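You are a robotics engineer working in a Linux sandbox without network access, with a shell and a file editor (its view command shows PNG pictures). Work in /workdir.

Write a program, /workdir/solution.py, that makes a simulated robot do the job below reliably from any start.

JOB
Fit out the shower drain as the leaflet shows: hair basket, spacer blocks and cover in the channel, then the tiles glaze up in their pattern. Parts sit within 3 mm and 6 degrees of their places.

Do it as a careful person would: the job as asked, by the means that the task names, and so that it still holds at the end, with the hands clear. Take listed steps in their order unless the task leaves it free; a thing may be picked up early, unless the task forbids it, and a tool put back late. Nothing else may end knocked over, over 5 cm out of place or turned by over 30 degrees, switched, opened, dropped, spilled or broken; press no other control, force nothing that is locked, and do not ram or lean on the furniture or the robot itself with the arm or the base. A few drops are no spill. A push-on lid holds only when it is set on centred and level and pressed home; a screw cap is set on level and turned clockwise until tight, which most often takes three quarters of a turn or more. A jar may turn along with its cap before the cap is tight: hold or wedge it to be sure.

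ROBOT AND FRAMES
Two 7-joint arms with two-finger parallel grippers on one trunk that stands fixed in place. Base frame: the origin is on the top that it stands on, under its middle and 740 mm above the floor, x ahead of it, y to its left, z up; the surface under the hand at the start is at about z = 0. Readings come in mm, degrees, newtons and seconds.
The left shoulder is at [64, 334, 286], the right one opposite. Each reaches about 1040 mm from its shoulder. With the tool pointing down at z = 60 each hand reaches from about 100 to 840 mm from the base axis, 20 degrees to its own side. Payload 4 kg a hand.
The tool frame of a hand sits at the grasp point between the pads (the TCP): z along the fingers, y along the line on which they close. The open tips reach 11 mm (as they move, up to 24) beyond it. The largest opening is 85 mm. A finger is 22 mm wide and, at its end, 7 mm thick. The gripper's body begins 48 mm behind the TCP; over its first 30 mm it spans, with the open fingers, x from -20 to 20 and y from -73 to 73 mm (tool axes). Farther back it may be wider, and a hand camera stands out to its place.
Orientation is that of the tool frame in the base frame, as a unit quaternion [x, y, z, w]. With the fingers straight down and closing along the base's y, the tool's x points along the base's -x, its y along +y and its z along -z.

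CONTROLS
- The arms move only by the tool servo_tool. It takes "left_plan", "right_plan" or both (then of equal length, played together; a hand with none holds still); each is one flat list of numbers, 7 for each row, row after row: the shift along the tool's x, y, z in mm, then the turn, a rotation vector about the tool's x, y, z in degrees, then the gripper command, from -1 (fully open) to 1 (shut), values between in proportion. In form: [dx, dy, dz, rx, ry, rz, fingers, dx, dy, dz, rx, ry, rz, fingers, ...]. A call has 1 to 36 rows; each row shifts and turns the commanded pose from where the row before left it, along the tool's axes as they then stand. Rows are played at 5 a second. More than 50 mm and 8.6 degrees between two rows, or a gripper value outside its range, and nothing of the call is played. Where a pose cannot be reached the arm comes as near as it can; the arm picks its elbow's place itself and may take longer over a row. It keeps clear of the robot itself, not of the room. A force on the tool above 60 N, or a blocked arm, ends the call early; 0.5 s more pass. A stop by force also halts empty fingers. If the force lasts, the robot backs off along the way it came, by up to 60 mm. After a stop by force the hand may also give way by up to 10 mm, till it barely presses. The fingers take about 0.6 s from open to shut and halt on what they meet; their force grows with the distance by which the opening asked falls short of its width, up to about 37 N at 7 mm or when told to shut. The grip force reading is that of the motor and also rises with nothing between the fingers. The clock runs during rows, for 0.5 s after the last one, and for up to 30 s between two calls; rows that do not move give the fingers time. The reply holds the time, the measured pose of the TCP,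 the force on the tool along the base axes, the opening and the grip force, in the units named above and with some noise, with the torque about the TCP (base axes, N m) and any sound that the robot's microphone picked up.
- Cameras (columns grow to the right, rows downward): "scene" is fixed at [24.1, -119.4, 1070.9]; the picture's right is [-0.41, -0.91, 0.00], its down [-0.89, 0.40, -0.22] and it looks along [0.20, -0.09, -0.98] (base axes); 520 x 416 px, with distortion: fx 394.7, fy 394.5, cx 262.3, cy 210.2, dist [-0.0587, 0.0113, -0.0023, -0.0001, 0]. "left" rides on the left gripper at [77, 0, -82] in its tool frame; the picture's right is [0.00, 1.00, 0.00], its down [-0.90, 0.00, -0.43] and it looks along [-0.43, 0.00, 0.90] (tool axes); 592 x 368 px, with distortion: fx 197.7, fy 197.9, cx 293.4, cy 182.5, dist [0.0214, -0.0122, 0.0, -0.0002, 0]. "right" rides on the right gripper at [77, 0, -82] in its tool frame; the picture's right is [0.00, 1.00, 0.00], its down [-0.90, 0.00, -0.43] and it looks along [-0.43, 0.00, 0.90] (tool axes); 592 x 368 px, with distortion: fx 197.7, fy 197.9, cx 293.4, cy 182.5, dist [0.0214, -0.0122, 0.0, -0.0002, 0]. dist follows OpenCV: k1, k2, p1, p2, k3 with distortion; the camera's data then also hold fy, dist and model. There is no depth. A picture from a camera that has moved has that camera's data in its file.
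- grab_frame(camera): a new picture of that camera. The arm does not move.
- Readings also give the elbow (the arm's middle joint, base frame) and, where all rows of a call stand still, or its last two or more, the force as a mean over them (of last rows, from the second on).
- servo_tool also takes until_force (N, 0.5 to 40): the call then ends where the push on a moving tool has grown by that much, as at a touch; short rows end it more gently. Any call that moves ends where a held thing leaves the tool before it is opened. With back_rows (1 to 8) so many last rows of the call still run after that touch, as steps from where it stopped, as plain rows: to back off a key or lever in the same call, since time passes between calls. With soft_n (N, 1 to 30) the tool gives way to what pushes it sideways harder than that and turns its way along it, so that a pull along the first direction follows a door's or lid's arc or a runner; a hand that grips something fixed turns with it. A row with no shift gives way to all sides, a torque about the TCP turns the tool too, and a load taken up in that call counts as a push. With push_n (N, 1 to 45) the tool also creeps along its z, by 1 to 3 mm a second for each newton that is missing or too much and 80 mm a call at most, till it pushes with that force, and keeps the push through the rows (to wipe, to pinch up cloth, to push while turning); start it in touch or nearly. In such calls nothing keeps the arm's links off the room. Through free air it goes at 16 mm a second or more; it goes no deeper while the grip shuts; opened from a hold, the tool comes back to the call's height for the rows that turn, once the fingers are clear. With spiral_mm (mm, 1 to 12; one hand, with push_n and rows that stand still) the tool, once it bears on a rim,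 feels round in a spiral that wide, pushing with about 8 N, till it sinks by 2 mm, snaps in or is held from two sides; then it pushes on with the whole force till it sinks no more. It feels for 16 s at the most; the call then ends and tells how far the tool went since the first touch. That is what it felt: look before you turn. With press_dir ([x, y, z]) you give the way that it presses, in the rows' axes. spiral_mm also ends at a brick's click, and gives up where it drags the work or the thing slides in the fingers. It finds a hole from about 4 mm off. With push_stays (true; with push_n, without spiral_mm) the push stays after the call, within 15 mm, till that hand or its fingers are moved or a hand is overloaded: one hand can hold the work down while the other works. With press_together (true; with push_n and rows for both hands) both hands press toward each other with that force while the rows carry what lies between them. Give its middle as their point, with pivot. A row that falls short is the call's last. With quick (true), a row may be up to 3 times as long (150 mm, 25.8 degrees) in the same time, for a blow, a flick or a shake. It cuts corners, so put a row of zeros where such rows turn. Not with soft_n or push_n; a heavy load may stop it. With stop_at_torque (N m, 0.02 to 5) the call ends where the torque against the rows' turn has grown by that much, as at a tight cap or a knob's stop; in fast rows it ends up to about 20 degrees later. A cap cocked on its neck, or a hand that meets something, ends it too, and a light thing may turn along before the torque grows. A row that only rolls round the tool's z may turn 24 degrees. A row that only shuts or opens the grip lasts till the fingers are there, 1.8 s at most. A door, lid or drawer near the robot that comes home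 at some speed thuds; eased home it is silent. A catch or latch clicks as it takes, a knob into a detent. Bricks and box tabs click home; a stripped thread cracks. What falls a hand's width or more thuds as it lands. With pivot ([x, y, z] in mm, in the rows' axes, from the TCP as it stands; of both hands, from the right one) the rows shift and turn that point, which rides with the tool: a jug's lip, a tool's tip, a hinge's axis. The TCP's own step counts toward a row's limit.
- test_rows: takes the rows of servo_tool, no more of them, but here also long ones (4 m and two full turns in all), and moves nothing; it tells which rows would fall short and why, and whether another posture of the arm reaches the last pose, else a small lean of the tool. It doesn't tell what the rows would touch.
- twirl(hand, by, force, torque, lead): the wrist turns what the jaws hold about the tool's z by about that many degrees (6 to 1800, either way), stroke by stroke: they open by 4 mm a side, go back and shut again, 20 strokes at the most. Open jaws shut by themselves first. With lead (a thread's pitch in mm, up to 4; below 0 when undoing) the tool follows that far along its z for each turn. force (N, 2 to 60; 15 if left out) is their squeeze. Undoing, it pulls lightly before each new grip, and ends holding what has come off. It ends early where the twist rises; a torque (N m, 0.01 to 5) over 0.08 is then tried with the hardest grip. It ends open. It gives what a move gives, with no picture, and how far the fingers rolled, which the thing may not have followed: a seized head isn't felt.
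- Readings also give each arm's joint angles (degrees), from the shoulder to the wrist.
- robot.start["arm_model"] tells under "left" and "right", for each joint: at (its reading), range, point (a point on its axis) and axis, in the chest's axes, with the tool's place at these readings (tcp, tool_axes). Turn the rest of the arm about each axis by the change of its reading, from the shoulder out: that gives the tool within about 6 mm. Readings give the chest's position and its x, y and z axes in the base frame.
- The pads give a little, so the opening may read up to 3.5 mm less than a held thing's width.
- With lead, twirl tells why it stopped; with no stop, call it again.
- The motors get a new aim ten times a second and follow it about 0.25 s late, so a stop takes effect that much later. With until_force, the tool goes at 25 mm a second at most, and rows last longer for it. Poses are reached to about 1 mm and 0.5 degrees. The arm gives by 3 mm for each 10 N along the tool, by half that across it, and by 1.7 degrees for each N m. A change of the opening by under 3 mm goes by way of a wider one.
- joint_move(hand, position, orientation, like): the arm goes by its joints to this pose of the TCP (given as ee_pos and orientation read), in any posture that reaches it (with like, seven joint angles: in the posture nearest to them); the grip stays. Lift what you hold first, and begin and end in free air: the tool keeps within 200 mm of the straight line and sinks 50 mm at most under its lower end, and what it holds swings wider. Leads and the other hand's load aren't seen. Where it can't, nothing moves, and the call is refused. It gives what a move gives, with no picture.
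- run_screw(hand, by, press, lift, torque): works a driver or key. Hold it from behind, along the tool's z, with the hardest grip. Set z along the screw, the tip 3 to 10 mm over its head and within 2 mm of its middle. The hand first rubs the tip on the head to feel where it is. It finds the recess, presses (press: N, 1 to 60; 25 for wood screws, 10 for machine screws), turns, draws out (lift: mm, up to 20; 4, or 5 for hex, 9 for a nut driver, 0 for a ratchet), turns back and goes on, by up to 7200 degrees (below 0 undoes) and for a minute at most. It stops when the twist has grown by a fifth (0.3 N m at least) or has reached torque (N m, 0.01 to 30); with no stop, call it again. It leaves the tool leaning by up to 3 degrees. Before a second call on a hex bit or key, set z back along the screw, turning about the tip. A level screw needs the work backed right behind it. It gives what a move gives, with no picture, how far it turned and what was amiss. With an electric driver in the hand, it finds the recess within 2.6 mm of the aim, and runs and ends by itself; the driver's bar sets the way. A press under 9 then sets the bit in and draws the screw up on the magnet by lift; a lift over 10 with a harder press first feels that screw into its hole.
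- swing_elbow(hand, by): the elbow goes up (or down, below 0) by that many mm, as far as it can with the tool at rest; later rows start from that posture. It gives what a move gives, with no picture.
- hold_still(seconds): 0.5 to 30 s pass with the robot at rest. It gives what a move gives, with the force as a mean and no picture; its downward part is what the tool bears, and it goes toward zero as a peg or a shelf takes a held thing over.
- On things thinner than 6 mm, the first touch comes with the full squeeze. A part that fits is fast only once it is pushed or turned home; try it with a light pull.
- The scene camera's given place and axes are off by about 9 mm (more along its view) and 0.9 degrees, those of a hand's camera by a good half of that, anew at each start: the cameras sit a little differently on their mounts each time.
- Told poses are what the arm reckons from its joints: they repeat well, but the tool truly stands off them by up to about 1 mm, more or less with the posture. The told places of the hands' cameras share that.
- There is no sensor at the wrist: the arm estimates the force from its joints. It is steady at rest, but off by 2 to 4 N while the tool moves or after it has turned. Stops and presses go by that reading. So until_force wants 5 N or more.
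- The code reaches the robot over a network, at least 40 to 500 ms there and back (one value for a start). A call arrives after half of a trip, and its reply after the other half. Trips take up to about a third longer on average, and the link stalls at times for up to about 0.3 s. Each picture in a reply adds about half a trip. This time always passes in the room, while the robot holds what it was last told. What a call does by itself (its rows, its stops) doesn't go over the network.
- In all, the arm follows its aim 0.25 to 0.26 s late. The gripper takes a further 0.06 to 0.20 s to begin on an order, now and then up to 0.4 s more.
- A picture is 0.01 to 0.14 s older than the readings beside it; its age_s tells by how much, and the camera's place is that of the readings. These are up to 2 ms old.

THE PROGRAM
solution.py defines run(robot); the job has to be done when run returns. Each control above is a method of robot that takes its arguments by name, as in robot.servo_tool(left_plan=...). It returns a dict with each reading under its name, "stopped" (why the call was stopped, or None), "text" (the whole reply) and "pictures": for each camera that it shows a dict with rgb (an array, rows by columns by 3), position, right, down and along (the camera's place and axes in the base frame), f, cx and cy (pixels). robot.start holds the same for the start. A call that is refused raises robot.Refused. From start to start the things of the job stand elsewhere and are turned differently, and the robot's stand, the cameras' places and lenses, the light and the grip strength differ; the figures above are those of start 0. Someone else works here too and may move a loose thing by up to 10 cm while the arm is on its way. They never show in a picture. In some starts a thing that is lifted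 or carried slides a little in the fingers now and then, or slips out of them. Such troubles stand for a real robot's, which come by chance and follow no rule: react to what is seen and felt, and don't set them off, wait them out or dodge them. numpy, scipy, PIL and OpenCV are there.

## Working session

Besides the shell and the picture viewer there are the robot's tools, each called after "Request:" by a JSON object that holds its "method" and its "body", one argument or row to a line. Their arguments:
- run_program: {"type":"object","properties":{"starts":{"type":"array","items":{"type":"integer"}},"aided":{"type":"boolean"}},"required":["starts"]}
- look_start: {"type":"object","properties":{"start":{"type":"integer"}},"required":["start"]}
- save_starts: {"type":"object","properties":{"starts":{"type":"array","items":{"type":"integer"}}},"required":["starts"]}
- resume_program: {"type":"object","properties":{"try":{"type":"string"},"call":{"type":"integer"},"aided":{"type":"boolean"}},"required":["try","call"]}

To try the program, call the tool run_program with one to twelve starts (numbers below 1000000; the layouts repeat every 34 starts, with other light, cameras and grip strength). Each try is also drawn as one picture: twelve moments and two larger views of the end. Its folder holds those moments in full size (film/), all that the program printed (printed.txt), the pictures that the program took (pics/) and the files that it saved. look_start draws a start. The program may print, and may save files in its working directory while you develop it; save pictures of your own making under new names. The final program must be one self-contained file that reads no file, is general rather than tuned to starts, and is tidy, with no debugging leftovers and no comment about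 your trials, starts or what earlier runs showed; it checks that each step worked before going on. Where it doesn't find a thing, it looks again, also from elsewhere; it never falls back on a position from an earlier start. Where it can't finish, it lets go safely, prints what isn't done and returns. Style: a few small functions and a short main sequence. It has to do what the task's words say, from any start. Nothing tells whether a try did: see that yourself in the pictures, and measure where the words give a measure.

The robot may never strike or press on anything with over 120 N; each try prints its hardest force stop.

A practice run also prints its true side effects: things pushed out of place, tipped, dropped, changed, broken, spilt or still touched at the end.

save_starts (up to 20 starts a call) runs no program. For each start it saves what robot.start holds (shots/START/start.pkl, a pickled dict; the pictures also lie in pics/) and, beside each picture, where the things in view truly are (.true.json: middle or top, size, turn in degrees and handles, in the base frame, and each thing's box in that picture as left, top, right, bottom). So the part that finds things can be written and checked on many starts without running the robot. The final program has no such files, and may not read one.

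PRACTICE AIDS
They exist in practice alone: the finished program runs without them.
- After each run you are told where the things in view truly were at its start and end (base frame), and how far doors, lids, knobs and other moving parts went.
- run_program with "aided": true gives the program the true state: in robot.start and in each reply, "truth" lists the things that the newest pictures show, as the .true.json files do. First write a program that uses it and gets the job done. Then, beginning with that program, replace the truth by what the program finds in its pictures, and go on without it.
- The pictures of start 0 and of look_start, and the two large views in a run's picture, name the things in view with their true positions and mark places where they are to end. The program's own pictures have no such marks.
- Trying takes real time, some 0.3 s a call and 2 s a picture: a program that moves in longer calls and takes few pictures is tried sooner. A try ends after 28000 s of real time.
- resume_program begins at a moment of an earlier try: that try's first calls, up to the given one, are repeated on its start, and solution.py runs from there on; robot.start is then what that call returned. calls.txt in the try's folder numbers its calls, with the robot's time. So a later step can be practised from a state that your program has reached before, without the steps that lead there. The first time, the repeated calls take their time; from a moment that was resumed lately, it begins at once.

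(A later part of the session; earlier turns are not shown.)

```bash
cd /workdir/dev/src; cat a_geom.py b_arm.py c_route.py d_view.py
```

```text
"""Fit out a tile-in shower drain: hair basket, spacer blocks, cover, then the tiles.

Lengths are in mm and angles in degrees; a pose is a 4 x 4 matrix in the base frame.
"""
from copy import copy
from dataclasses import dataclass, field

import cv2
import numpy as np
from scipy import ndimage
from scipy.optimize import least_squares
from scipy.spatial.transform import Rotation


class Trouble(Exception):
    """A step did not work out."""


# ---------------------------------------------------------------- poses and solids

def shift(x=0.0, y=0.0, z=0.0):
    offset = np.stack(np.broadcast_arrays(x, y, z), -1)
    pose = np.tile(np.eye(4), offset.shape[:-1] + (1, 1))
    pose[..., :3, 3] = offset
    return pose


def turn(axis, angle):
    angle = np.radians(angle)
    i, j = {'x': (1, 2), 'y': (2, 0), 'z': (0, 1)}[axis]
    pose = np.tile(np.eye(4), np.shape(angle) + (1, 1))
    pose[..., i, i] = pose[..., j, j] = np.cos(angle)
    pose[..., j, i], pose[..., i, j] = np.sin(angle), -np.sin(angle)
    return pose


def flat(x, y, z=0.0, yaw=0.0):
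    return shift(x, y, z) @ turn('z', yaw)


def pointing_down(yaw=0.0, tilt=0.0):
    """Tool axes; the camera is on the side opposite to yaw, and a tilt lowers it."""
    return turn('z', yaw) @ turn('y', 180.0 - np.asarray(tilt))


def from_steps(steps):
    """Poses from shifts and rotation vectors."""
    steps = np.asarray(steps, float)
    pose = shift(steps[..., 0], steps[..., 1], steps[..., 2])
    pose[..., :3, :3] = Rotation.from_rotvec(steps[..., 3:].copy(), degrees=True).as_matrix()
    return pose


def to_steps(pose):
    return np.r_[pose[:3, 3], Rotation.from_matrix(pose[:3, :3]).as_rotvec(degrees=True)]


def inv(pose):
    return np.linalg.inv(pose)


def apply(pose, points):
    return np.asarray(points) @ np.swapaxes(pose[..., :3, :3], -1, -2) + pose[..., None, :3, 3]


def yaw_of(pose):
    return np.degrees(np.arctan2(pose[..., 1, 0], pose[..., 0, 0]))


def apart(a, b):
    """Distance between two poses as seen from above."""
    return np.linalg.norm(a[..., :2, 3] - b[..., :2, 3], axis=-1)


@dataclass
class Solid:
    """A box, grown all round by a radius."""
    pose: np.ndarray
    half: tuple
    radius: float = 0.0

    def distance(self, points):
        over = np.abs((points - self.pose[:3, 3]) @ self.pose[:3, :3]) - self.half
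        outside = np.sqrt((np.maximum(over, 0) ** 2).sum(-1))
        return outside + np.minimum(over.max(-1), 0) - self.radius

    def hides(self, eye, points):
        """Whether the solid stands between the eye and each of the points."""
        eye, points = apply(inv(self.pose), [eye]), apply(inv(self.pose), points)
        faces = np.multiply.outer((-1, 1), np.add(self.half, self.radius + 1))[:, None]
        shares = (faces - eye) / (points - eye + 1e-9)
        return shares.min(0).max(-1).clip(0) < shares.max(0).min(-1).clip(None, 0.98)


def box(half_x, half_y, bottom, top, x=0.0, y=0.0):
    return Solid(shift(x, y, (bottom + top) / 2), (half_x, half_y, (top - bottom) / 2))


def rod(a, b, radius):
    a, b = np.asarray(a, float), np.asarray(b, float)
    pose = shift(*(a + b) / 2)
    pose[:3, :3] = Rotation.align_vectors(b - a, [0, 0, 1])[0].as_matrix()
    return Solid(pose, (0, 0, np.linalg.norm(b - a) / 2), radius)


# ---------------------------------------------------------------- the arms

SIDE = {'left': 1, 'right': -1}
BASE_X, BASE_Y, SHOULDER_Z = 60.0, 330.0, 285.7
UPPER_ARM, FOREARM, WRIST = 420.8, 314.4, 309.6
SHOULDER_OFFSET, ELBOW_OFFSET = 11.8, -12.8
JOINT_LOW = np.array([-175, -126, -175, 2, -175, -117, -175])
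JOINT_HIGH = np.array([175, 126, 175, 145, 175, 117, 175])
WIDE_OPEN = 85.0
POST = [rod((0, 0, 0), (0, 0, 40), 44), Solid(shift(-12, 0, 92), (93, 27, 13)),
        rod((-72, 0, 90), (-72, 0, 100), 36), rod((0, 0, 100), (-240, 0, 1000), 21)]


def other(hand):
    return 'left' if hand == 'right' else 'right'


def tip_reach(opening):
    """How far the finger tips stand out beyond the TCP."""
    return float(np.interp(opening, [0, 21, 43, 56, 70, 85], [24, 24, 22, 20, 16.4, 11]))


def forward(hand, q):
    """Shoulder, elbow and wrist points and the tool's pose for joint angles."""
    s, q = SIDE[hand], np.moveaxis(np.asarray(q, float), -1, 0)
    shoulder = (shift(BASE_X, s * BASE_Y, SHOULDER_Z) @ turn('z', -s * q[0])
                @ shift(y=s * SHOULDER_OFFSET))
    elbow = (shoulder @ turn('y', q[1]) @ turn('z', s * q[2])
             @ shift(0, s * ELBOW_OFFSET, UPPER_ARM))
    wrist = elbow @ turn('y', q[3]) @ shift(z=FOREARM)
    tool = (wrist @ turn('z', s * q[4]) @ turn('y', q[5]) @ turn('z', s * q[6] + 180)
            @ shift(z=WRIST))
    return shoulder[..., :3, 3], elbow[..., :3, 3], wrist[..., :3, 3], tool


def inverse(hand, tool):
    """Elbow-up joint angles for tool poses, and the degrees left to the nearest joint limit."""
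    s = SIDE[hand]
    wrist = (tool @ shift(z=-WRIST))[..., :3, 3] - (BASE_X, s * BASE_Y, SHOULDER_Z)
    x, y, z = np.moveaxis(wrist, -1, 0)
    aside = s * (SHOULDER_OFFSET + ELBOW_OFFSET)
    out = np.sqrt(np.maximum(x * x + y * y - aside ** 2, 1))
    heading = np.degrees(np.arctan2(y, x) - np.arctan2(aside, out))
    cosine = (out * out + z * z - UPPER_ARM ** 2 - FOREARM ** 2) / (2 * UPPER_ARM * FOREARM)
    bend = np.arccos(np.clip(cosine, -1, 1))
    lean = np.degrees(np.arctan2(out, z) - np.arctan2(FOREARM * np.sin(bend),
                                                      UPPER_ARM + FOREARM * np.cos(bend)))
    bend = np.degrees(bend)
    rest = turn('y', -lean - bend) @ turn('z', -heading) @ tool @ turn('z', 180)
    sign = np.where(rest[..., 0, 2] < 0, -1, 1)
    roll = np.degrees(np.arctan2(sign * rest[..., 1, 2], sign * rest[..., 0, 2]))
    pitch = sign * np.degrees(np.arccos(np.clip(rest[..., 2, 2], -1, 1)))
    spin = np.degrees(np.arctan2(sign * rest[..., 2, 1], -sign * rest[..., 2, 0]))
    q = np.stack([-s * heading, lean, 0 * lean, bend, s * roll, pitch, s * spin], -1)
    room = np.minimum(q - JOINT_LOW, JOINT_HIGH - q).min(-1)
    return q, np.minimum(room, bend - 15)


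def hand_balls(opening):
    """Balls (x, y, z, radius) in the tool frame that fill the hand and its line of sight."""
    gap, tip = opening / 2, tip_reach(opening)
    knuckle = np.array([gap + 25.5, tip - 51])
    crank = np.array([55, -63.5]) + (np.sqrt(gap) * 1.1, -0.55 * gap)
    finger = [(x, gap + 3.5, tip - z, 3.5) for x in (-7.5, 0, 7.5) for z in (3.5, 10)]
    finger += [(side * x, y, z, r) for side in (1, -1) for x, y, z, r in (
        (5, gap + 6, tip - 19, 6.5), (4, gap + 11, tip - 31, 9), (13, gap + 7.5, tip - 44.5, 7),
        *((7, *knuckle + t * (crank - knuckle), 6.5) for t in np.linspace(0, 1, 5)))]
    finger += [(0, 18, -68, 22), (0, 38, -85, 19), (82, 7, -100, 22), (45, 20, -205, 34)]
    body = [(0, 0, -112, 42), (-40, 0, -100, 20), (55, 0, -118, 14)]
    body += [(0, 0, z, 44) for z in (-155, -200, -250)]
    sight = [(60, 0, -60, 10), (42, 0, -36, 10)]
    return np.array(finger + [(x, -y, z, r) for x, y, z, r in finger] + body + sight, float)


def arm_solids(hand, q):
    """Base column, upper arm, forearm, wrist and gripper of an arm."""
    shoulder, elbow, wrist, tool = forward(hand, q)
    body, camera = apply(tool, [(0, 0, -20), (80, 0, -100)])
    return [rod((BASE_X, SIDE[hand] * BASE_Y, 0), (BASE_X, SIDE[hand] * BASE_Y, 260), 47),
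            rod(shoulder, elbow, 56), rod(elbow, wrist, 50), rod(wrist, body, 70),
            rod(body, camera, 35)]


def clearance(hand, q, balls, solids):
    """Distances from an arm and its hand's balls to its own base and to each solid (last axis)."""
    shoulder, elbow, wrist, tool = forward(hand, q)
    at_hand = apply(tool, balls[:, :3])
    links = [a + t * (b - a) for a, b in ((shoulder, elbow), (elbow, wrist))
             for t in (0.25, 0.5, 0.75, 1)]
    points = np.concatenate([at_hand, np.stack(links, -2)], -2)
    radii = np.r_[balls[:, 3], [50] * len(links)]
    column = arm_solids(hand, np.zeros(7))[0]
    gaps = [(column.distance(at_hand) - balls[:, 3]).min(-1) - 10]
    gaps += [(solid.distance(points) - radii).min(-1) for solid in solids]
    return np.stack(gaps, -1)


class Arm:
    """Commands and readings of one arm; `shared` holds the robot's latest reply."""

    def __init__(self, robot, hand, shared):
        self.robot, self.hand, self.shared = robot, hand, shared
        self.aim, self.asked = self.tool, WIDE_OPEN
        picture = shared['pictures'][hand]
        camera = shift(*picture['position'])
        axes = np.array([picture['right'], picture['down'], picture['along']], float).T
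        camera[:3, :3] = Rotation.from_matrix(axes).as_matrix()
        self.mount = inv(self.tool) @ camera

    def reading(self, name):
        return np.array(self.shared[f'{self.hand}_{name}'], float)

    @property
    def tool(self):
        pose = shift(*self.reading('ee_pos'))
        pose[:3, :3] = Rotation.from_quat(self.reading('orientation')).as_matrix()
        return pose

    @property
    def joints(self):
        return self.reading('joint angles')

    @property
    def opening(self):
        return float(self.reading('opening'))

    def call(self, control, aim, **arguments):
        """Run a control; tell whether the tool came to the aim."""
        self.shared.update(control(**arguments))
        miss = to_steps(inv(aim) @ self.tool)
        arrived = (not self.shared['stopped'] and np.linalg.norm(miss[:3]) < 3
                   and np.linalg.norm(miss[3:]) < 2)
        self.aim = aim if arrived else self.tool
        return arrived

    def rows(self, goal, pace):
        whole = to_steps(inv(self.aim) @ goal)
        count = int(min(34, 1 + max(np.linalg.norm(whole[:3]) / pace,
                                    np.linalg.norm(whole[3:]) / 5)))
        way = from_steps(np.linspace(0, 1, count + 1)[:, None] * whole)
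        fingers = 1 - 2 * self.asked / WIDE_OPEN
        return [float(value) for step in inv(way[:-1]) @ way[1:]
                for value in (*to_steps(step), fingers)]

    def slide(self, goal, pace=20.0, **guard):
        """Move the tool in a straight line, by `pace` a row."""
        plan = {f'{self.hand}_plan': self.rows(goal, pace)}
        return self.call(self.robot.servo_tool, goal, **plan, **guard)

    def steer(self, goal, pace=20.0, **guard):
        """Slide, allowing for the way by which the tool now stands off its aim."""
        return self.slide(goal @ inv(self.tool) @ self.aim, pace, **guard)

    def fingers(self, opening):
        self.asked = float(np.clip(opening, 0, WIDE_OPEN))
        plan = {f'{self.hand}_plan': self.rows(self.aim, 1.0) * 3}
        self.call(self.robot.servo_tool, self.aim, **plan)

    def swing(self, q):
        """Move by the joints to a posture."""
        goal = forward(self.hand, q)[3]
        quaternion = Rotation.from_matrix(goal[:3, :3]).as_quat()
        try:
            return self.call(self.robot.joint_move, goal, hand=self.hand, like=q.tolist(),
                             position=goal[:3, 3].tolist(), orientation=quaternion.tolist())
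        except self.robot.Refused:
            return False


def sweep(a, b):
    """Postures along the joints' straight way, close enough to test for collisions."""
    count = 2 + int((np.abs(b - a) * (10, 10, 6, 9, 5, 6, 2.5)).max() / 12)
    return np.linspace(a, b, count)


def detours(hand, q):
    """The posture itself and others with the tool raised, drawn in or stretched out."""
    tool = forward(hand, q)[3]
    out = tool[:2, 3] - (BASE_X, SIDE[hand] * BASE_Y)
    rise, reach = np.reshape(np.meshgrid([0, 40, 100, 180, 260], [0, -70, 70, -150, 150]), (2, -1))
    x, y = np.outer(out / np.linalg.norm(out), reach)
    postures, room = inverse(hand, shift(x, y, rise) @ tool)
    postures[0], room[0] = q, 90
    return [(r + 1.2 * abs(d), p) for r, d, p, left in zip(rise, reach, postures, room) if left > 1]


def route(hand, start, goal, balls, solids):
    """Postures that lead to the goal clear of the solids, or None."""
    needed = np.minimum(15, clearance(hand, np.array([start, goal]), balls, solids).min(0) - 2)

    def clear(a, b):
        return (clearance(hand, sweep(a, b), balls, solids) >= needed).all()

    if clear(start, goal):
        return [goal]
    leaving = [(cost, q) for cost, q in detours(hand, start) if clear(start, q)]
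    arriving = [(cost, q) for cost, q in detours(hand, goal) if clear(q, goal)]
    pairs = sorted(((c + d, a, b) for c, a in leaving for d, b in arriving), key=lambda p: p[0])
    return next(([a, b, goal] for _, a, b in pairs if clear(a, b)), None)


def follow(arm, postures):
    """Go through the postures in swings short enough to stay near their chords."""
    for goal in postures:
        start = arm.joints
        if np.abs(goal - start).max() < 1:
            continue
        count = 1 + int(abs(goal[0] + goal[2] - start[0] - start[2]) / 60)
        if not all(arm.swing(q) for q in np.linspace(start, goal, count + 1)[1:]):
            return False
    return True


# ---------------------------------------------------------------- pictures

ZOOM = 2
LATTICE = np.reshape(np.meshgrid(*[np.linspace(-1, 1, 9)] * 3), (3, -1)).T
SPOKES = LATTICE / np.maximum(np.linalg.norm(LATTICE, axis=1, keepdims=True), 1e-6)


class View:
    """An undistorted, enlarged picture of a hand camera."""

    def __init__(self, arm, picture, blockers):
        self.arm, self.tool = arm, arm.tool
        self.blockers = blockers + finger_solids(self.tool, arm.opening)
        lens = np.array([[picture['f'], 0, picture['cx']],
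                         [0, picture.get('fy', picture['f']), picture['cy']], [0, 0, 1]])
        self.lens = np.diag([ZOOM, ZOOM, 1]) @ lens
        rgb = np.ascontiguousarray(picture['rgb'], np.uint8)
        self.size = (ZOOM * rgb.shape[1], ZOOM * rgb.shape[0])
        maps = cv2.initUndistortRectifyMap(lens, np.array(picture.get('dist', [0.0] * 5), float),
                                           None, self.lens, self.size, cv2.CV_32FC1)
        self.rgb = cv2.remap(rgb, *maps, cv2.INTER_CUBIC)
        framed = cv2.remap(np.ones(rgb.shape[:2], np.uint8), *maps, cv2.INTER_NEAREST)
        self.framed = cv2.erode(framed, np.ones((9, 9)), borderValue=0)
        self.uncover([])

    @property
    def camera(self):
        return self.tool @ self.arm.mount

    def pixels(self, points):
        local = apply(inv(self.camera), points) @ self.lens.T
        return local[..., :2] / np.maximum(local[..., 2:], 1.0)

    def sample(self, pixels, image=None):
        image = self.rgb if image is None else image
        grid = np.float32(pixels).reshape(-1, pixels.shape[-2], 2)
        values = cv2.remap(image, grid, None, cv2.INTER_LINEAR)
        return values.reshape(pixels.shape[:-1] + image.shape[2:])

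    def from_above(self, frame, size, image=None):
        """The picture laid onto a plane; `frame` takes (column, row) to the base frame."""
        warp = self.lens @ (inv(self.camera) @ frame)[:3, [0, 1, 3]]
        laid = cv2.warpPerspective(self.rgb if image is None else image, warp, size,
                                   flags=cv2.INTER_LINEAR | cv2.WARP_INVERSE_MAP)
        column, row = np.meshgrid(np.arange(size[0]), np.arange(size[1]), sparse=True)
        laid[warp[2, 0] * column + warp[2, 1] * row + warp[2, 2] < 1] = 0
        return laid

    def uncover(self, solids):
        """Mark as open the pixels that look past the robot and past these solids."""
        self.open, to_camera = self.framed.copy(), inv(self.camera)
        for solid in self.blockers + solids:
            points = apply(solid.pose, LATTICE * solid.half + SPOKES * solid.radius)
            points = points[apply(to_camera, points)[:, 2] > 8]
            if len(points):
                cv2.fillConvexPoly(self.open, cv2.convexHull(np.int32(self.pixels(points))), 0)


def finger_solids(tool, opening):
    """What the gripper hides from its own camera."""
    gap, tip = opening / 2, tip_reach(opening)
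    parts = [box(22, 80, -90, -46)]
    for side in (1, -1):
        parts += [box(11.5, 4.5, tip - 38, tip - 1, y=side * (gap + 3.5)),
                  box(8, 5, tip - 38, tip - 8, y=side * (gap + 9)),
                  box(20, 9, -60, tip - 37, y=side * (gap + 7)),
                  box(15, 30, -60, tip - 42, y=side * (gap + 20))]
    return [Solid(tool @ part.pose, part.half, 0.7) for part in parts]


def ground(area, z, cell):
    """Frame and size of a grid that covers the area (x0, x1, y0, y1) at a height."""
    x0, x1, y0, y1 = area
    frame = shift(x0, y0, z) @ np.diag([cell, cell, 1, 1])
    return frame, (int((x1 - x0) / cell), int((y1 - y0) / cell))


def tint(rgb):
    """Red over green and green over blue, as logarithms."""
    return -np.diff(np.log(np.float32(rgb) + 10), axis=-1)


def bare_table(view, frame, size):
    """Where the view shows the table's own colour, and where it shows the plane at all."""
    laid, seen = view.from_above(frame, size), view.from_above(frame, size, view.open) > 0
    warm, light = tint(cv2.blur(laid, (3, 3))), laid.mean(-1)
    likely = seen & (warm.min(-1) > 0.08) & (light > 90)
    if not likely.any():
        return likely, seen
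    usual = np.median(warm[likely], 0)
    share = warm / usual
    return (seen & (share.min(-1) > 0.5) & (share.max(-1) < 2.4)
            & (light > 0.4 * np.median(light[likely]))), seen
```

```bash
cd /workdir/dev/src; cat e_model.py ee_calib.py f_scene.py
```

```text
# ---------------------------------------------------------------- shapes of the things
# A shape is a list of edge points: place, direction, the way its face looks, group and shade.
# Groups 0 to 3 are the four sides, group 4 is a telling mark and group 5 is faint detail.
# Inner faces of steel look dark: shade is 1 if such a face is over the edge, -1 if under it.

UP = (0, 0, 1)


def line(a, b, facing=UP, group=0, shade=0):
    a, b = np.array(a, float), np.array(b, float)
    length = np.linalg.norm(b - a)
    count = int(min(length / 2, 60))
    return [(*a + t * (b - a), *(b - a) / length, *facing, group, shade)
            for t in (np.arange(count) + 0.5) / count]


def rectangle(half_x, half_y, z, walls=0, shade=0):
    """Four edges, of a top face or (walls 1, -1) of outer or inner walls."""
    corners = [(half_x, -half_y, z), (half_x, half_y, z), (-half_x, half_y, z), (-half_x, -half_y, z)]
    outward = np.array([(1, 0, 0), (0, 1, 0), (-1, 0, 0), (0, -1, 0)])
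    return [point for k in range(4) for point in line(
        corners[k], corners[(k + 1) % 4], walls * outward[k] if walls else UP, k, shade)]


def circle(radius, z, x=0.0, walls=0, group=None, count=32):
    angles = 2 * np.pi * np.arange(count) / count
    return [(x + radius * c, radius * s, z, -s, c, 0, *((c, s, 0) if walls else UP),
             4 * k // count if group is None else group, 0)
            for k, (c, s) in enumerate(zip(np.cos(angles), np.sin(angles)))]


def printed(a, b, group):
    """A line on a leaflet, between points given across and up its face."""
    return line(*apply(LEAN, [(0, *a), (0, *b)]), -LEAN[:3, 0], group)


@dataclass(eq=False)
class Kind:
    """A kind of thing. Its frame stands in the middle of its foot, with y across the grip."""
    name: str
    edges: list
    body: list
    level: float            # height of the outline that it is searched by
    symmetry: float = 180   # the turn after which it looks the same; 0 if round
    grips: tuple = ()       # place of the finger tips and width; the first is the one to fit it by
    touch: tuple = ()       # where a finger presses on it to drag it

    def __post_init__(self):
        self.edges = np.array(self.edges, float)
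        self.radius = np.linalg.norm(self.edges[:, :2], axis=1).max()

    def spread(self, across, up=0.0, tip=0.0):
        """Doubt about a pose, as shifts and turns that move the edges by these lengths."""
        degrees = 45 / self.radius
        return np.array([across, across, up, tip * 1.5, tip * degrees,
                         across * degrees * bool(self.symmetry)])


BASKET_Z, FLOOR_Z, COVER_Z, RIM_Z = 12.0, 46.0, 60.0, 62.0
PIN_X, CELL_PITCH, CELL_FLOOR = 111.3, 49.0, 4.0
PATTERN = ('green', 'white', 'blue')        # from the middle of the cover to its ends
TINTS = {'green': (-0.18, 0.33), 'white': (0.05, 0.08), 'blue': (-0.25, -0.28), 'orange': (0.6, 0.9)}
LEAN = turn('y', 30)
TILE = Kind('tile', rectangle(22.2, 22.2, 10.7) + rectangle(22.2, 22.2, 0.3, walls=1),
            [box(22.5, 22.5, 0, 11)], 10.7, 90, [(shift(z=5.3), 45)], (0, 0, 11))
SPACER = Kind('spacer block', rectangle(28.8, 10.8, 13.8) + rectangle(28.8, 10.8, 0.2, walls=1)
              + circle(3.7, 13.8, 16, group=4, count=12) + circle(3.7, 13.8, -16, group=4, count=12),
              [box(29, 11, 0, 14)], 13.8, 180, [(shift(z=3.5), 22), (flat(0, 0, 3.5, 90), 58)],
              (0, 0, 14))
BASKET = Kind('hair basket', circle(20.5, 26) + circle(18, 26) + circle(20, 0, walls=1)
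              + circle(7, 45.2, group=4, count=20),
              [box(19, 19, 0, 26), box(7, 7, 26, 46)], 26, 0, [(shift(z=35), 14)])
RIBS = [point for x in CELL_PITCH * np.arange(-2, 3) for side in (1, -1)
        for z, shade in ((CELL_FLOOR, 1), (7, -1))
        for point in line((x + side, -20, z), (x + side, 20, z), (side, 0, 0), 5, shade)]
COVER = Kind('cover', rectangle(149, 26.5, 8.5) + rectangle(149, 26.5, 0, walls=1) + RIBS
             + rectangle(146, 23.5, 8.5, walls=-1, shade=-1) + rectangle(146, 23.5, 8.5, walls=1)
             + rectangle(146, 23.5, CELL_FLOOR, walls=-1, shade=1),
             [box(149, 26.5, 0, 8.5)], 8.5, 180, [(shift(z=3.3), 53)], (CELL_PITCH / 2, 0, CELL_FLOOR))
CHANNEL = Kind('channel', rectangle(156, 36, RIM_Z) + rectangle(153, 33, RIM_Z, walls=1)
               + rectangle(153, 33, RIM_Z, walls=-1, shade=-1)
               + rectangle(153, 33, FLOOR_Z, walls=-1) + circle(22.3, FLOOR_Z, group=4, count=48)
               + line((-157, 45, FLOOR_Z), (157, 45, FLOOR_Z), (0, 1, 0.6), 1)
               + line((-157, -45, FLOOR_Z), (157, -45, FLOOR_Z), (0, -1, 0.6), 3),
               [box(180, 47, 0, 10), box(157, 45, 0, FLOOR_Z)]
               + [box(156, 1.5, FLOOR_Z, RIM_Z, y=y) for y in (-34.5, 34.5)]
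               + [box(1.5, 36, FLOOR_Z, RIM_Z, x=x) for x in (-154.5, 154.5)], RIM_Z)
LEAFLET = Kind('leaflet', printed((-210, 6.5), (0, 6.5), 0) + printed((0, 6.5), (210, 6.5), 2)
               + printed((210, 6.5), (210, 200), 1) + printed((-210, 6.5), (-210, 200), 3),
               [Solid(LEAN @ shift(3, 0, 157), (3, 210, 150), 2), box(98, 210, 0, 5, x=100)],
               6.5 * LEAN[2, 2])


@dataclass(eq=False)
class Thing:
    kind: Kind
    pose: np.ndarray
    colour: str = ''
    gauged: dict = field(default_factory=dict)      # its pose as each hand measured it

    @property
    def name(self):
        return f'{self.colour} {self.kind.name}'.strip()

    @property
    def solids(self):
        return [Solid(self.pose @ solid.pose, solid.half, solid.radius) for solid in self.kind.body]

    @property
    def points(self):
        """Points that fill its bounds."""
        return np.concatenate([apply(solid.pose, LATTICE * solid.half) for solid in self.solids])


# ---------------------------------------------------------------- finding and measuring

def visible(kind, pose, view, screens):
    """The edge points that a view shows, and the directions across them, from dark to light."""
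    points, eye = apply(pose, kind.edges[:, :3]), view.camera[:3, 3]
    along, facing = kind.edges[:, 3:6] @ pose[:3, :3].T, kind.edges[:, 6:9] @ pose[:3, :3].T
    pixels = view.pixels(points)
    keep = (((facing * (eye - points)).sum(1) > 0.08 * np.linalg.norm(eye - points, axis=1))
            & (view.sample(pixels, view.open) > 0))
    for solid in screens:
        keep &= ~solid.hides(eye, points)
    across = (view.pixels(points + along) - pixels)[:, ::-1] * (1, -1)
    darkward = view.pixels(points + kind.edges[:, 10:] * pose[:3, 2]) - pixels
    across[(across * darkward).sum(1) > 0] *= -1
    across /= np.linalg.norm(across, axis=1, keepdims=True) + 1e-9
    return kind.edges[keep], across[keep]


def step_across(view, pixels, across, shaded=False):
    """The change of colour over edge points; over shaded ones only a rise counts."""
    rise = np.float32(view.sample(pixels + across)) - view.sample(pixels - across)
    rise = np.where(np.reshape(shaded, (-1, 1)), rise.clip(0), rise)
    return np.sqrt((rise * rise).sum(-1))


def fit(kind, pose, views, spread, screens=(), rounds=12):
    """The pose near this one at which the shape's edges lie best on the pictures' edges."""
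    seen = [(view, *visible(kind, pose, view, screens)) for view in views]
    seen = [entry for entry in seen if len(entry[1]) > 8]
    free = np.flatnonzero(spread)
    spread = np.array(spread, float)[free]
    mean, scatter = np.zeros(len(free)), np.diag(spread ** 2)
    random = np.random.default_rng(0)
    steps = np.zeros((60 * len(free), 6))
    for _ in range(rounds if seen else 0):
        steps[:, free] = random.multivariate_normal(mean, scatter, len(steps))
        score = -3 * ((steps[:, free] / spread) ** 2).sum(1)
        for view, edges, across in seen:
            pixels = view.pixels(apply(pose @ from_steps(steps), edges[:, :3]))
            width = np.maximum(0.5 * (pixels * across).sum(-1).std(0), 0.6 * ZOOM)[:, None]
            score += np.sqrt(step_across(view, pixels, across * width, edges[:, 10]) + 6).sum(-1)
        best = steps[np.argsort(-score)[:len(steps) // 8]][:, free]
        mean, scatter = best.mean(0), 0.15 * scatter + 1.2 * np.cov(best.T).reshape(scatter.shape)
    steps[0, free] = mean
    return pose @ from_steps(steps[0])


def match(kind, pose, views, screens):
    """Mean strength of the pictures' edges under the shape's edges."""
    strengths = [0.0]
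    for view in views:
        edges, across = visible(kind, pose, view, screens)
        if len(edges):
            pixels = view.pixels(apply(pose, edges[:, :3]))
            strengths += list(np.sqrt(step_across(view, pixels, 0.6 * ZOOM * across, edges[:, 10])))
    return np.mean(strengths)


def support(kind, pose, views, screens=()):
    """Share of each group of the shape's edges that the pictures bear out; nan where unseen."""
    hits, counts = np.zeros(6), np.zeros(6)
    for view in views:
        edges, across = visible(kind, pose, view, screens)
        if len(edges):
            pixels = view.pixels(apply(pose, edges[:, :3]))
            over = step_across(view, pixels, ZOOM * across, edges[:, 10])
            lengthwise = step_across(view, pixels, ZOOM * across[:, ::-1] * (1, -1))
            group = edges[:, 9].astype(int)
            hits += np.bincount(group, over > 14 + 2 * lengthwise, 6)
            counts += np.bincount(group, minlength=6)
    return np.where(counts > 3, (hits + 4) / (counts + 6), np.nan)[:5]


def belief(kind, pose, views, screens=(), groups=3):
    """From 0 to 1, how surely the thing is there: its weakest edges count most."""
    shares = support(kind, pose, views, screens)
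    shares = np.sort(shares[~np.isnan(shares)])
    return (2 * shares[:2].mean() + shares.mean()) / 3 if len(shares) >= groups else 0.0


def edge_field(views, frame, size):
    """Mean direction of the edges that the views show on a plane, as cos and sin of twice it."""
    total, count = np.zeros((2, size[1], size[0]), np.float32), 0.3
    for view in views:
        laid = np.float32(view.from_above(frame, size))
        dx, dy = cv2.Sobel(laid, -1, 1, 0) / 4, cv2.Sobel(laid, -1, 0, 1) / 4
        xx, xy, yy = (dx * dx).sum(-1), (dx * dy).sum(-1), (dy * dy).sum(-1)
        seen = cv2.erode(view.from_above(frame, size, view.open), np.ones((3, 3)))
        total += seen * np.array([xx - yy, 2 * xy]) / (xx + yy + 35 ** 2)
        count = count + seen
    return total / count


def scan(kind, views, area, z=0.0, most=12, cell=2.0):
    """The likeliest poses, standing at a height, for a shape's outline."""
    frame, size = ground(area, z + kind.level, cell)
    directions = edge_field(views, frame, size)
    outline = kind.edges[np.isclose(kind.edges[:, 2], kind.level)]
    radius = int(kind.radius / cell) + 2
    span = 15 if kind is LEAFLET else max(kind.symmetry, 0.1) / 2
    yaws = np.arange(-span, span, 120 / radius)
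    weights = np.bincount(outline[:, 9].astype(int))[outline[:, 9].astype(int)] ** -0.5
    scores = []
    for yaw in yaws:
        column, row, _ = np.int32(np.round(apply(turn('z', yaw), outline[:, :3]) / cell)).T + radius
        normal = np.arctan2(outline[:, 4], outline[:, 3]) + np.radians(yaw + 90)
        kernels = np.zeros((2, 2 * radius + 1, 2 * radius + 1), np.float32)
        for kernel, wave in zip(kernels, (np.cos(2 * normal), np.sin(2 * normal))):
            np.add.at(kernel, (row, column), wave * weights / weights.sum())
        scores.append(sum(cv2.filter2D(part, -1, kernel, borderType=cv2.BORDER_CONSTANT)
                          for part, kernel in zip(directions, kernels)))
    best, which = np.max(scores, 0), np.argmax(scores, 0)
    rows, columns = np.nonzero((best == cv2.dilate(best, np.ones((13, 13)))) & (best > 0.15))
    order = np.argsort(-best[rows, columns])[:most]
    return [flat(area[0] + cell * c, area[2] + cell * r, z, yaws[which[r, c]])
            for r, c in zip(rows[order], columns[order])]


def colour_of(kind, pose, views, screens):
    """The colour of a tile or block, from the view with the least glare on it."""
    if kind not in (TILE, SPACER):
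        return ''
    points = apply(pose, LATTICE[::4] * kind.body[0].half * (0.65, 0.65, 0) + (0, 0, kind.level))
    colours = []
    for view in views:
        pixels = view.pixels(points)
        keep = view.sample(pixels, view.open) > 0
        for solid in screens:
            keep &= ~solid.hides(view.camera[:3, 3], points)
        if keep.mean() > 0.5:
            colours.append(np.median(view.sample(pixels)[keep], 0))
    seen = tint(min(colours, key=sum, default=(255, 255, 255)))
    return min(TINTS, key=lambda name: np.linalg.norm(seen - TINTS[name]))


# ---------------------------------------------------------------- camera calibration

TIP_Z = 10.5
FINGERS = Kind('fingers', [point for y in (42.5, -42.5) for point in
                           line((-11, y, TIP_Z - 22), (-11, y, TIP_Z - 1), (0, 0, -1))
                           + line((-10, y, TIP_Z), (8, y, TIP_Z), (0, 0, -1))], [], 0)


def finger_offset(views):
    """How far the open fingers seem to stand off their place, in the tool's frame."""
    offsets = []
    for view in map(copy, views):
        view.open = view.framed
        pose = fit(FINGERS, view.tool, [view], (6, 6, 6, 0, 0, 0), rounds=18)
        offsets.append((inv(view.tool) @ pose)[:3, 3])
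    return np.median(offsets, 0)


def table_features(view):
    """Places, rays and descriptions of marks in the table top."""
    x, y = view.tool[:2, 3]
    frame, size = ground((x - 350, x + 350, y - 350, y + 350), 0, 1.0)
    mask = cv2.erode(np.uint8(bare_table(view, frame, size)[0]), np.ones((11, 11)))
    grey = cv2.cvtColor(view.from_above(frame, size), cv2.COLOR_RGB2GRAY)
    keys, looks = cv2.SIFT_create(contrastThreshold=0.008).detectAndCompute(grey, mask)
    spots = apply(frame, np.reshape([(*key.pt, 0) for key in keys], (-1, 3)))
    return view.tool, spots, apply(inv(view.camera), spots), looks


def calibrate(arm, views):
    """Find how the camera sits: the fingers must look right and the table's marks must agree."""
    arm.mount = shift(*-finger_offset(views)) @ arm.mount
    features, pairs = [f for f in map(table_features, views) if len(f[1]) > 5], []
    for k, (a, spots_a, rays_a, looks_a) in enumerate(features):
        for b, spots_b, rays_b, looks_b in features[:k]:
            matches = cv2.BFMatcher(crossCheck=True).match(looks_a, looks_b)
            i, j, unlike = np.array([(m.queryIdx, m.trainIdx, m.distance) for m in matches], int).T
            keep = (unlike < 250) & (np.linalg.norm(spots_a[i] - spots_b[j], axis=1) < 45)
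            pairs.append((a, rays_a[i[keep]], b, rays_b[j[keep]]))

    def turned(angles):
        return from_steps((0, 0, TIP_Z, *angles)) @ shift(z=-TIP_Z) @ arm.mount

    def on_table(camera, rays):
        rays = rays @ camera[:3, :3].T
        return camera[:2, 3] - rays[:, :2] * camera[2, 3] / rays[:, 2:]

    def misses(angles):
        mount = turned(angles)
        return np.concatenate([(on_table(a @ mount, p) - on_table(b @ mount, q)).ravel()
                               for a, p, b, q in pairs] + [angles / 2])

    angles = np.zeros(3)
    for scale in (5.0, 0.7):
        angles = least_squares(misses, angles, loss='cauchy', f_scale=scale).x
    arm.mount = turned(angles)


# ---------------------------------------------------------------- the scene

STOCK = [(LEAFLET, '', 2), (CHANNEL, '', 1), (COVER, '', 1), (BASKET, '', 1), (SPACER, 'orange', 2)]
STOCK += [(TILE, colour, 2) for colour in PATTERN]
PARK = {'right': shift(200, -620, 380) @ pointing_down(90),
        'left': shift(340, 300, 400) @ pointing_down(90)}
SURVEY = {'right': [(360, -100, 0, 0), (400, -430, -40, -10), (230, -560, -110, 0),
                    (320, -300, -90, -10), (170, -130, -130, 0), (330, -250, 120, 0),
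                    (170, -520, 120, -10)],
          'left': [(380, 200, 10, 0), (330, 30, 90, -10), (170, 130, 150, 0), (300, 150, -110, -10)]}
REACH, FAR_SIDE = (-150, 750, -800, 500), (200, 750, -800, 500)
OFFSETS = [flat(0, 0), flat(-40, 30, 0, 25), flat(30, -40, -30, -25)]
SURVEY_Z, LOW_THINGS, TALL_THINGS = 330.0, 80.0, 280.0
SURE, LIKELY, POSSIBLE = 0.53, 0.43, 0.35


class Scene:
    """The arms and what is known of the things on the table."""

    def __init__(self, robot):
        self.robot, self.shared = robot, dict(robot.start)
        self.arms = {hand: Arm(robot, hand, self.shared) for hand in SIDE}
        self.things, self.spots, self.ceiling = [], [], TALL_THINGS

    def every(self, kind, colour=''):
        return [thing for thing in self.things if thing.kind is kind and thing.colour == colour]

    def solids(self, *without):
        return [solid for thing in self.things if thing not in without for solid in thing.solids]

    def around(self, part, pose):
        """The solids near a part at a pose, without those that it stands on or in."""
        below = pose[:3, 3] - np.outer(np.arange(0, 70, 3), UP)
        return [solid for solid in self.solids(part) if 0 < solid.distance(below).min() < 350]

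    def tall(self):
        return [solid for leaflet in self.every(LEAFLET) for solid in leaflet.solids]

    def look(self, arm):
        picture = self.robot.grab_frame(camera=arm.hand)['pictures'][arm.hand]
        idle = self.arms[other(arm.hand)]
        view = View(arm, picture, POST + arm_solids(arm.hand, arm.joints)[:2]
                    + arm_solids(idle.hand, idle.joints))
        view.uncover(self.tall())
        return view

    def move(self, arm, goal, load=None):
        """Take the tool to a pose through free air; tell whether it came there."""
        balls = hand_balls(max(arm.asked, arm.opening))
        if load:
            points = apply(inv(arm.tool), load.points[::2])
            balls = np.r_[balls, np.c_[points, np.zeros(len(points))]]
        idle = self.arms[other(arm.hand)]
        solids = (POST + self.tall() + arm_solids(idle.hand, idle.joints)
                  + [box(2000, 2000, -100, self.ceiling)])
        posture, room = inverse(arm.hand, goal)
        postures = room > 0 and route(arm.hand, arm.joints, posture, balls, solids)
        return bool(postures) and follow(arm, postures)

    def park(self, arm):
        return self.move(arm, PARK[arm.hand])

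    def travel(self, arm, goal, load=None):
        if not (self.park(self.arms[other(arm.hand)]) and self.move(arm, goal, load)):
            raise Trouble(f'the {arm.hand} hand did not get through')


def candidates(scene, kind, views, area, spread, z=0.0, most=14):
    """Things of a kind that the views show, each with its belief, the surest first."""
    screens, found = scene.solids(), []
    for pose in scan(kind, views, area, z, most):
        pose = fit(kind, pose, views, spread, screens)
        if kind is LEAFLET and (support(kind, pose, views)[[0, 2]] > 0.6).any():
            lengthwise = pose @ shift(y=np.arange(-90, 90, 2.5))
            pose = max(lengthwise, key=lambda pose: belief(kind, pose, views))
            pose = fit(kind, pose, views, spread)
        sure = belief(kind, pose, views, screens)
        if sure > POSSIBLE:
            found.append((sure, Thing(kind, pose, colour_of(kind, pose, views, screens))))
    return sorted(found, key=lambda entry: -entry[0])


def stands_free(scene, thing):
    """Whether the upper half of a thing is clear of all that is known."""
    points = thing.points[np.tile(LATTICE[:, 2] >= 0, len(thing.solids))]
    return all(solid.distance(points).min() > -2.5 for solid in scene.solids(thing))


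def take_stock(scene, views, least):
    """Add what the views show of the wanted things; tell the names of those still missing."""
    found, missing = {}, []
    for kind, colour, count in STOCK:
        if kind not in found and len(scene.every(kind, colour)) < count:
            area, most = (FAR_SIDE, 40) if kind is LEAFLET else (REACH, 14)
            found[kind] = candidates(scene, kind, views, area, kind.spread(2), most=most)
        for sure, thing in found.get(kind, []):
            if (sure > least and thing.colour == colour and len(scene.every(kind, colour)) < count
                    and stands_free(scene, thing)):
                scene.things.append(thing)
        if kind is LEAFLET:
            for view in views:
                view.uncover(scene.tall())
        missing += [Thing(kind, None, colour).name] * (count - len(scene.every(kind, colour)))
    return missing


def overview(scene, offset):
    """Pictures of the whole table from both hands."""
    views = []
    for hand, stations in SURVEY.items():
        arm = scene.arms[hand]
        scene.park(scene.arms[other(hand)])
        for x, y, yaw, tilt in stations:
            if scene.move(arm, shift(x, y, SURVEY_Z) @ pointing_down(yaw, tilt) @ offset):
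                views.append(scene.look(arm))
    return views


def survey(scene):
    """Calibrate the hand cameras and find everything, looking again for what is missing."""
    for arm in scene.arms.values():
        if arm.tool[2, 3] < SURVEY_Z:
            arm.slide(shift(z=SURVEY_Z - arm.tool[2, 3]) @ arm.tool, 40)
    views = []
    for offset, least in zip(OFFSETS, (SURE, LIKELY, POSSIBLE)):
        views += overview(scene, offset)
        for arm in scene.arms.values():
            calibrate(arm, [view for view in views if view.arm is arm])
        for view in views:
            view.uncover(scene.tall())
        missing = take_stock(scene, views, least)
        if not missing:
            break
    else:
        raise Trouble('not found: ' + ', '.join(missing))
    scene.ceiling = LOW_THINGS
    places = [thing.pose[:2, 3] for thing in scene.things if thing.kind is not LEAFLET]
    between = np.round([(a + b) / 2 for a in places for b in places], -1)
    scene.spots = between[np.unique(between // 45, axis=0, return_index=True)[1]]
```

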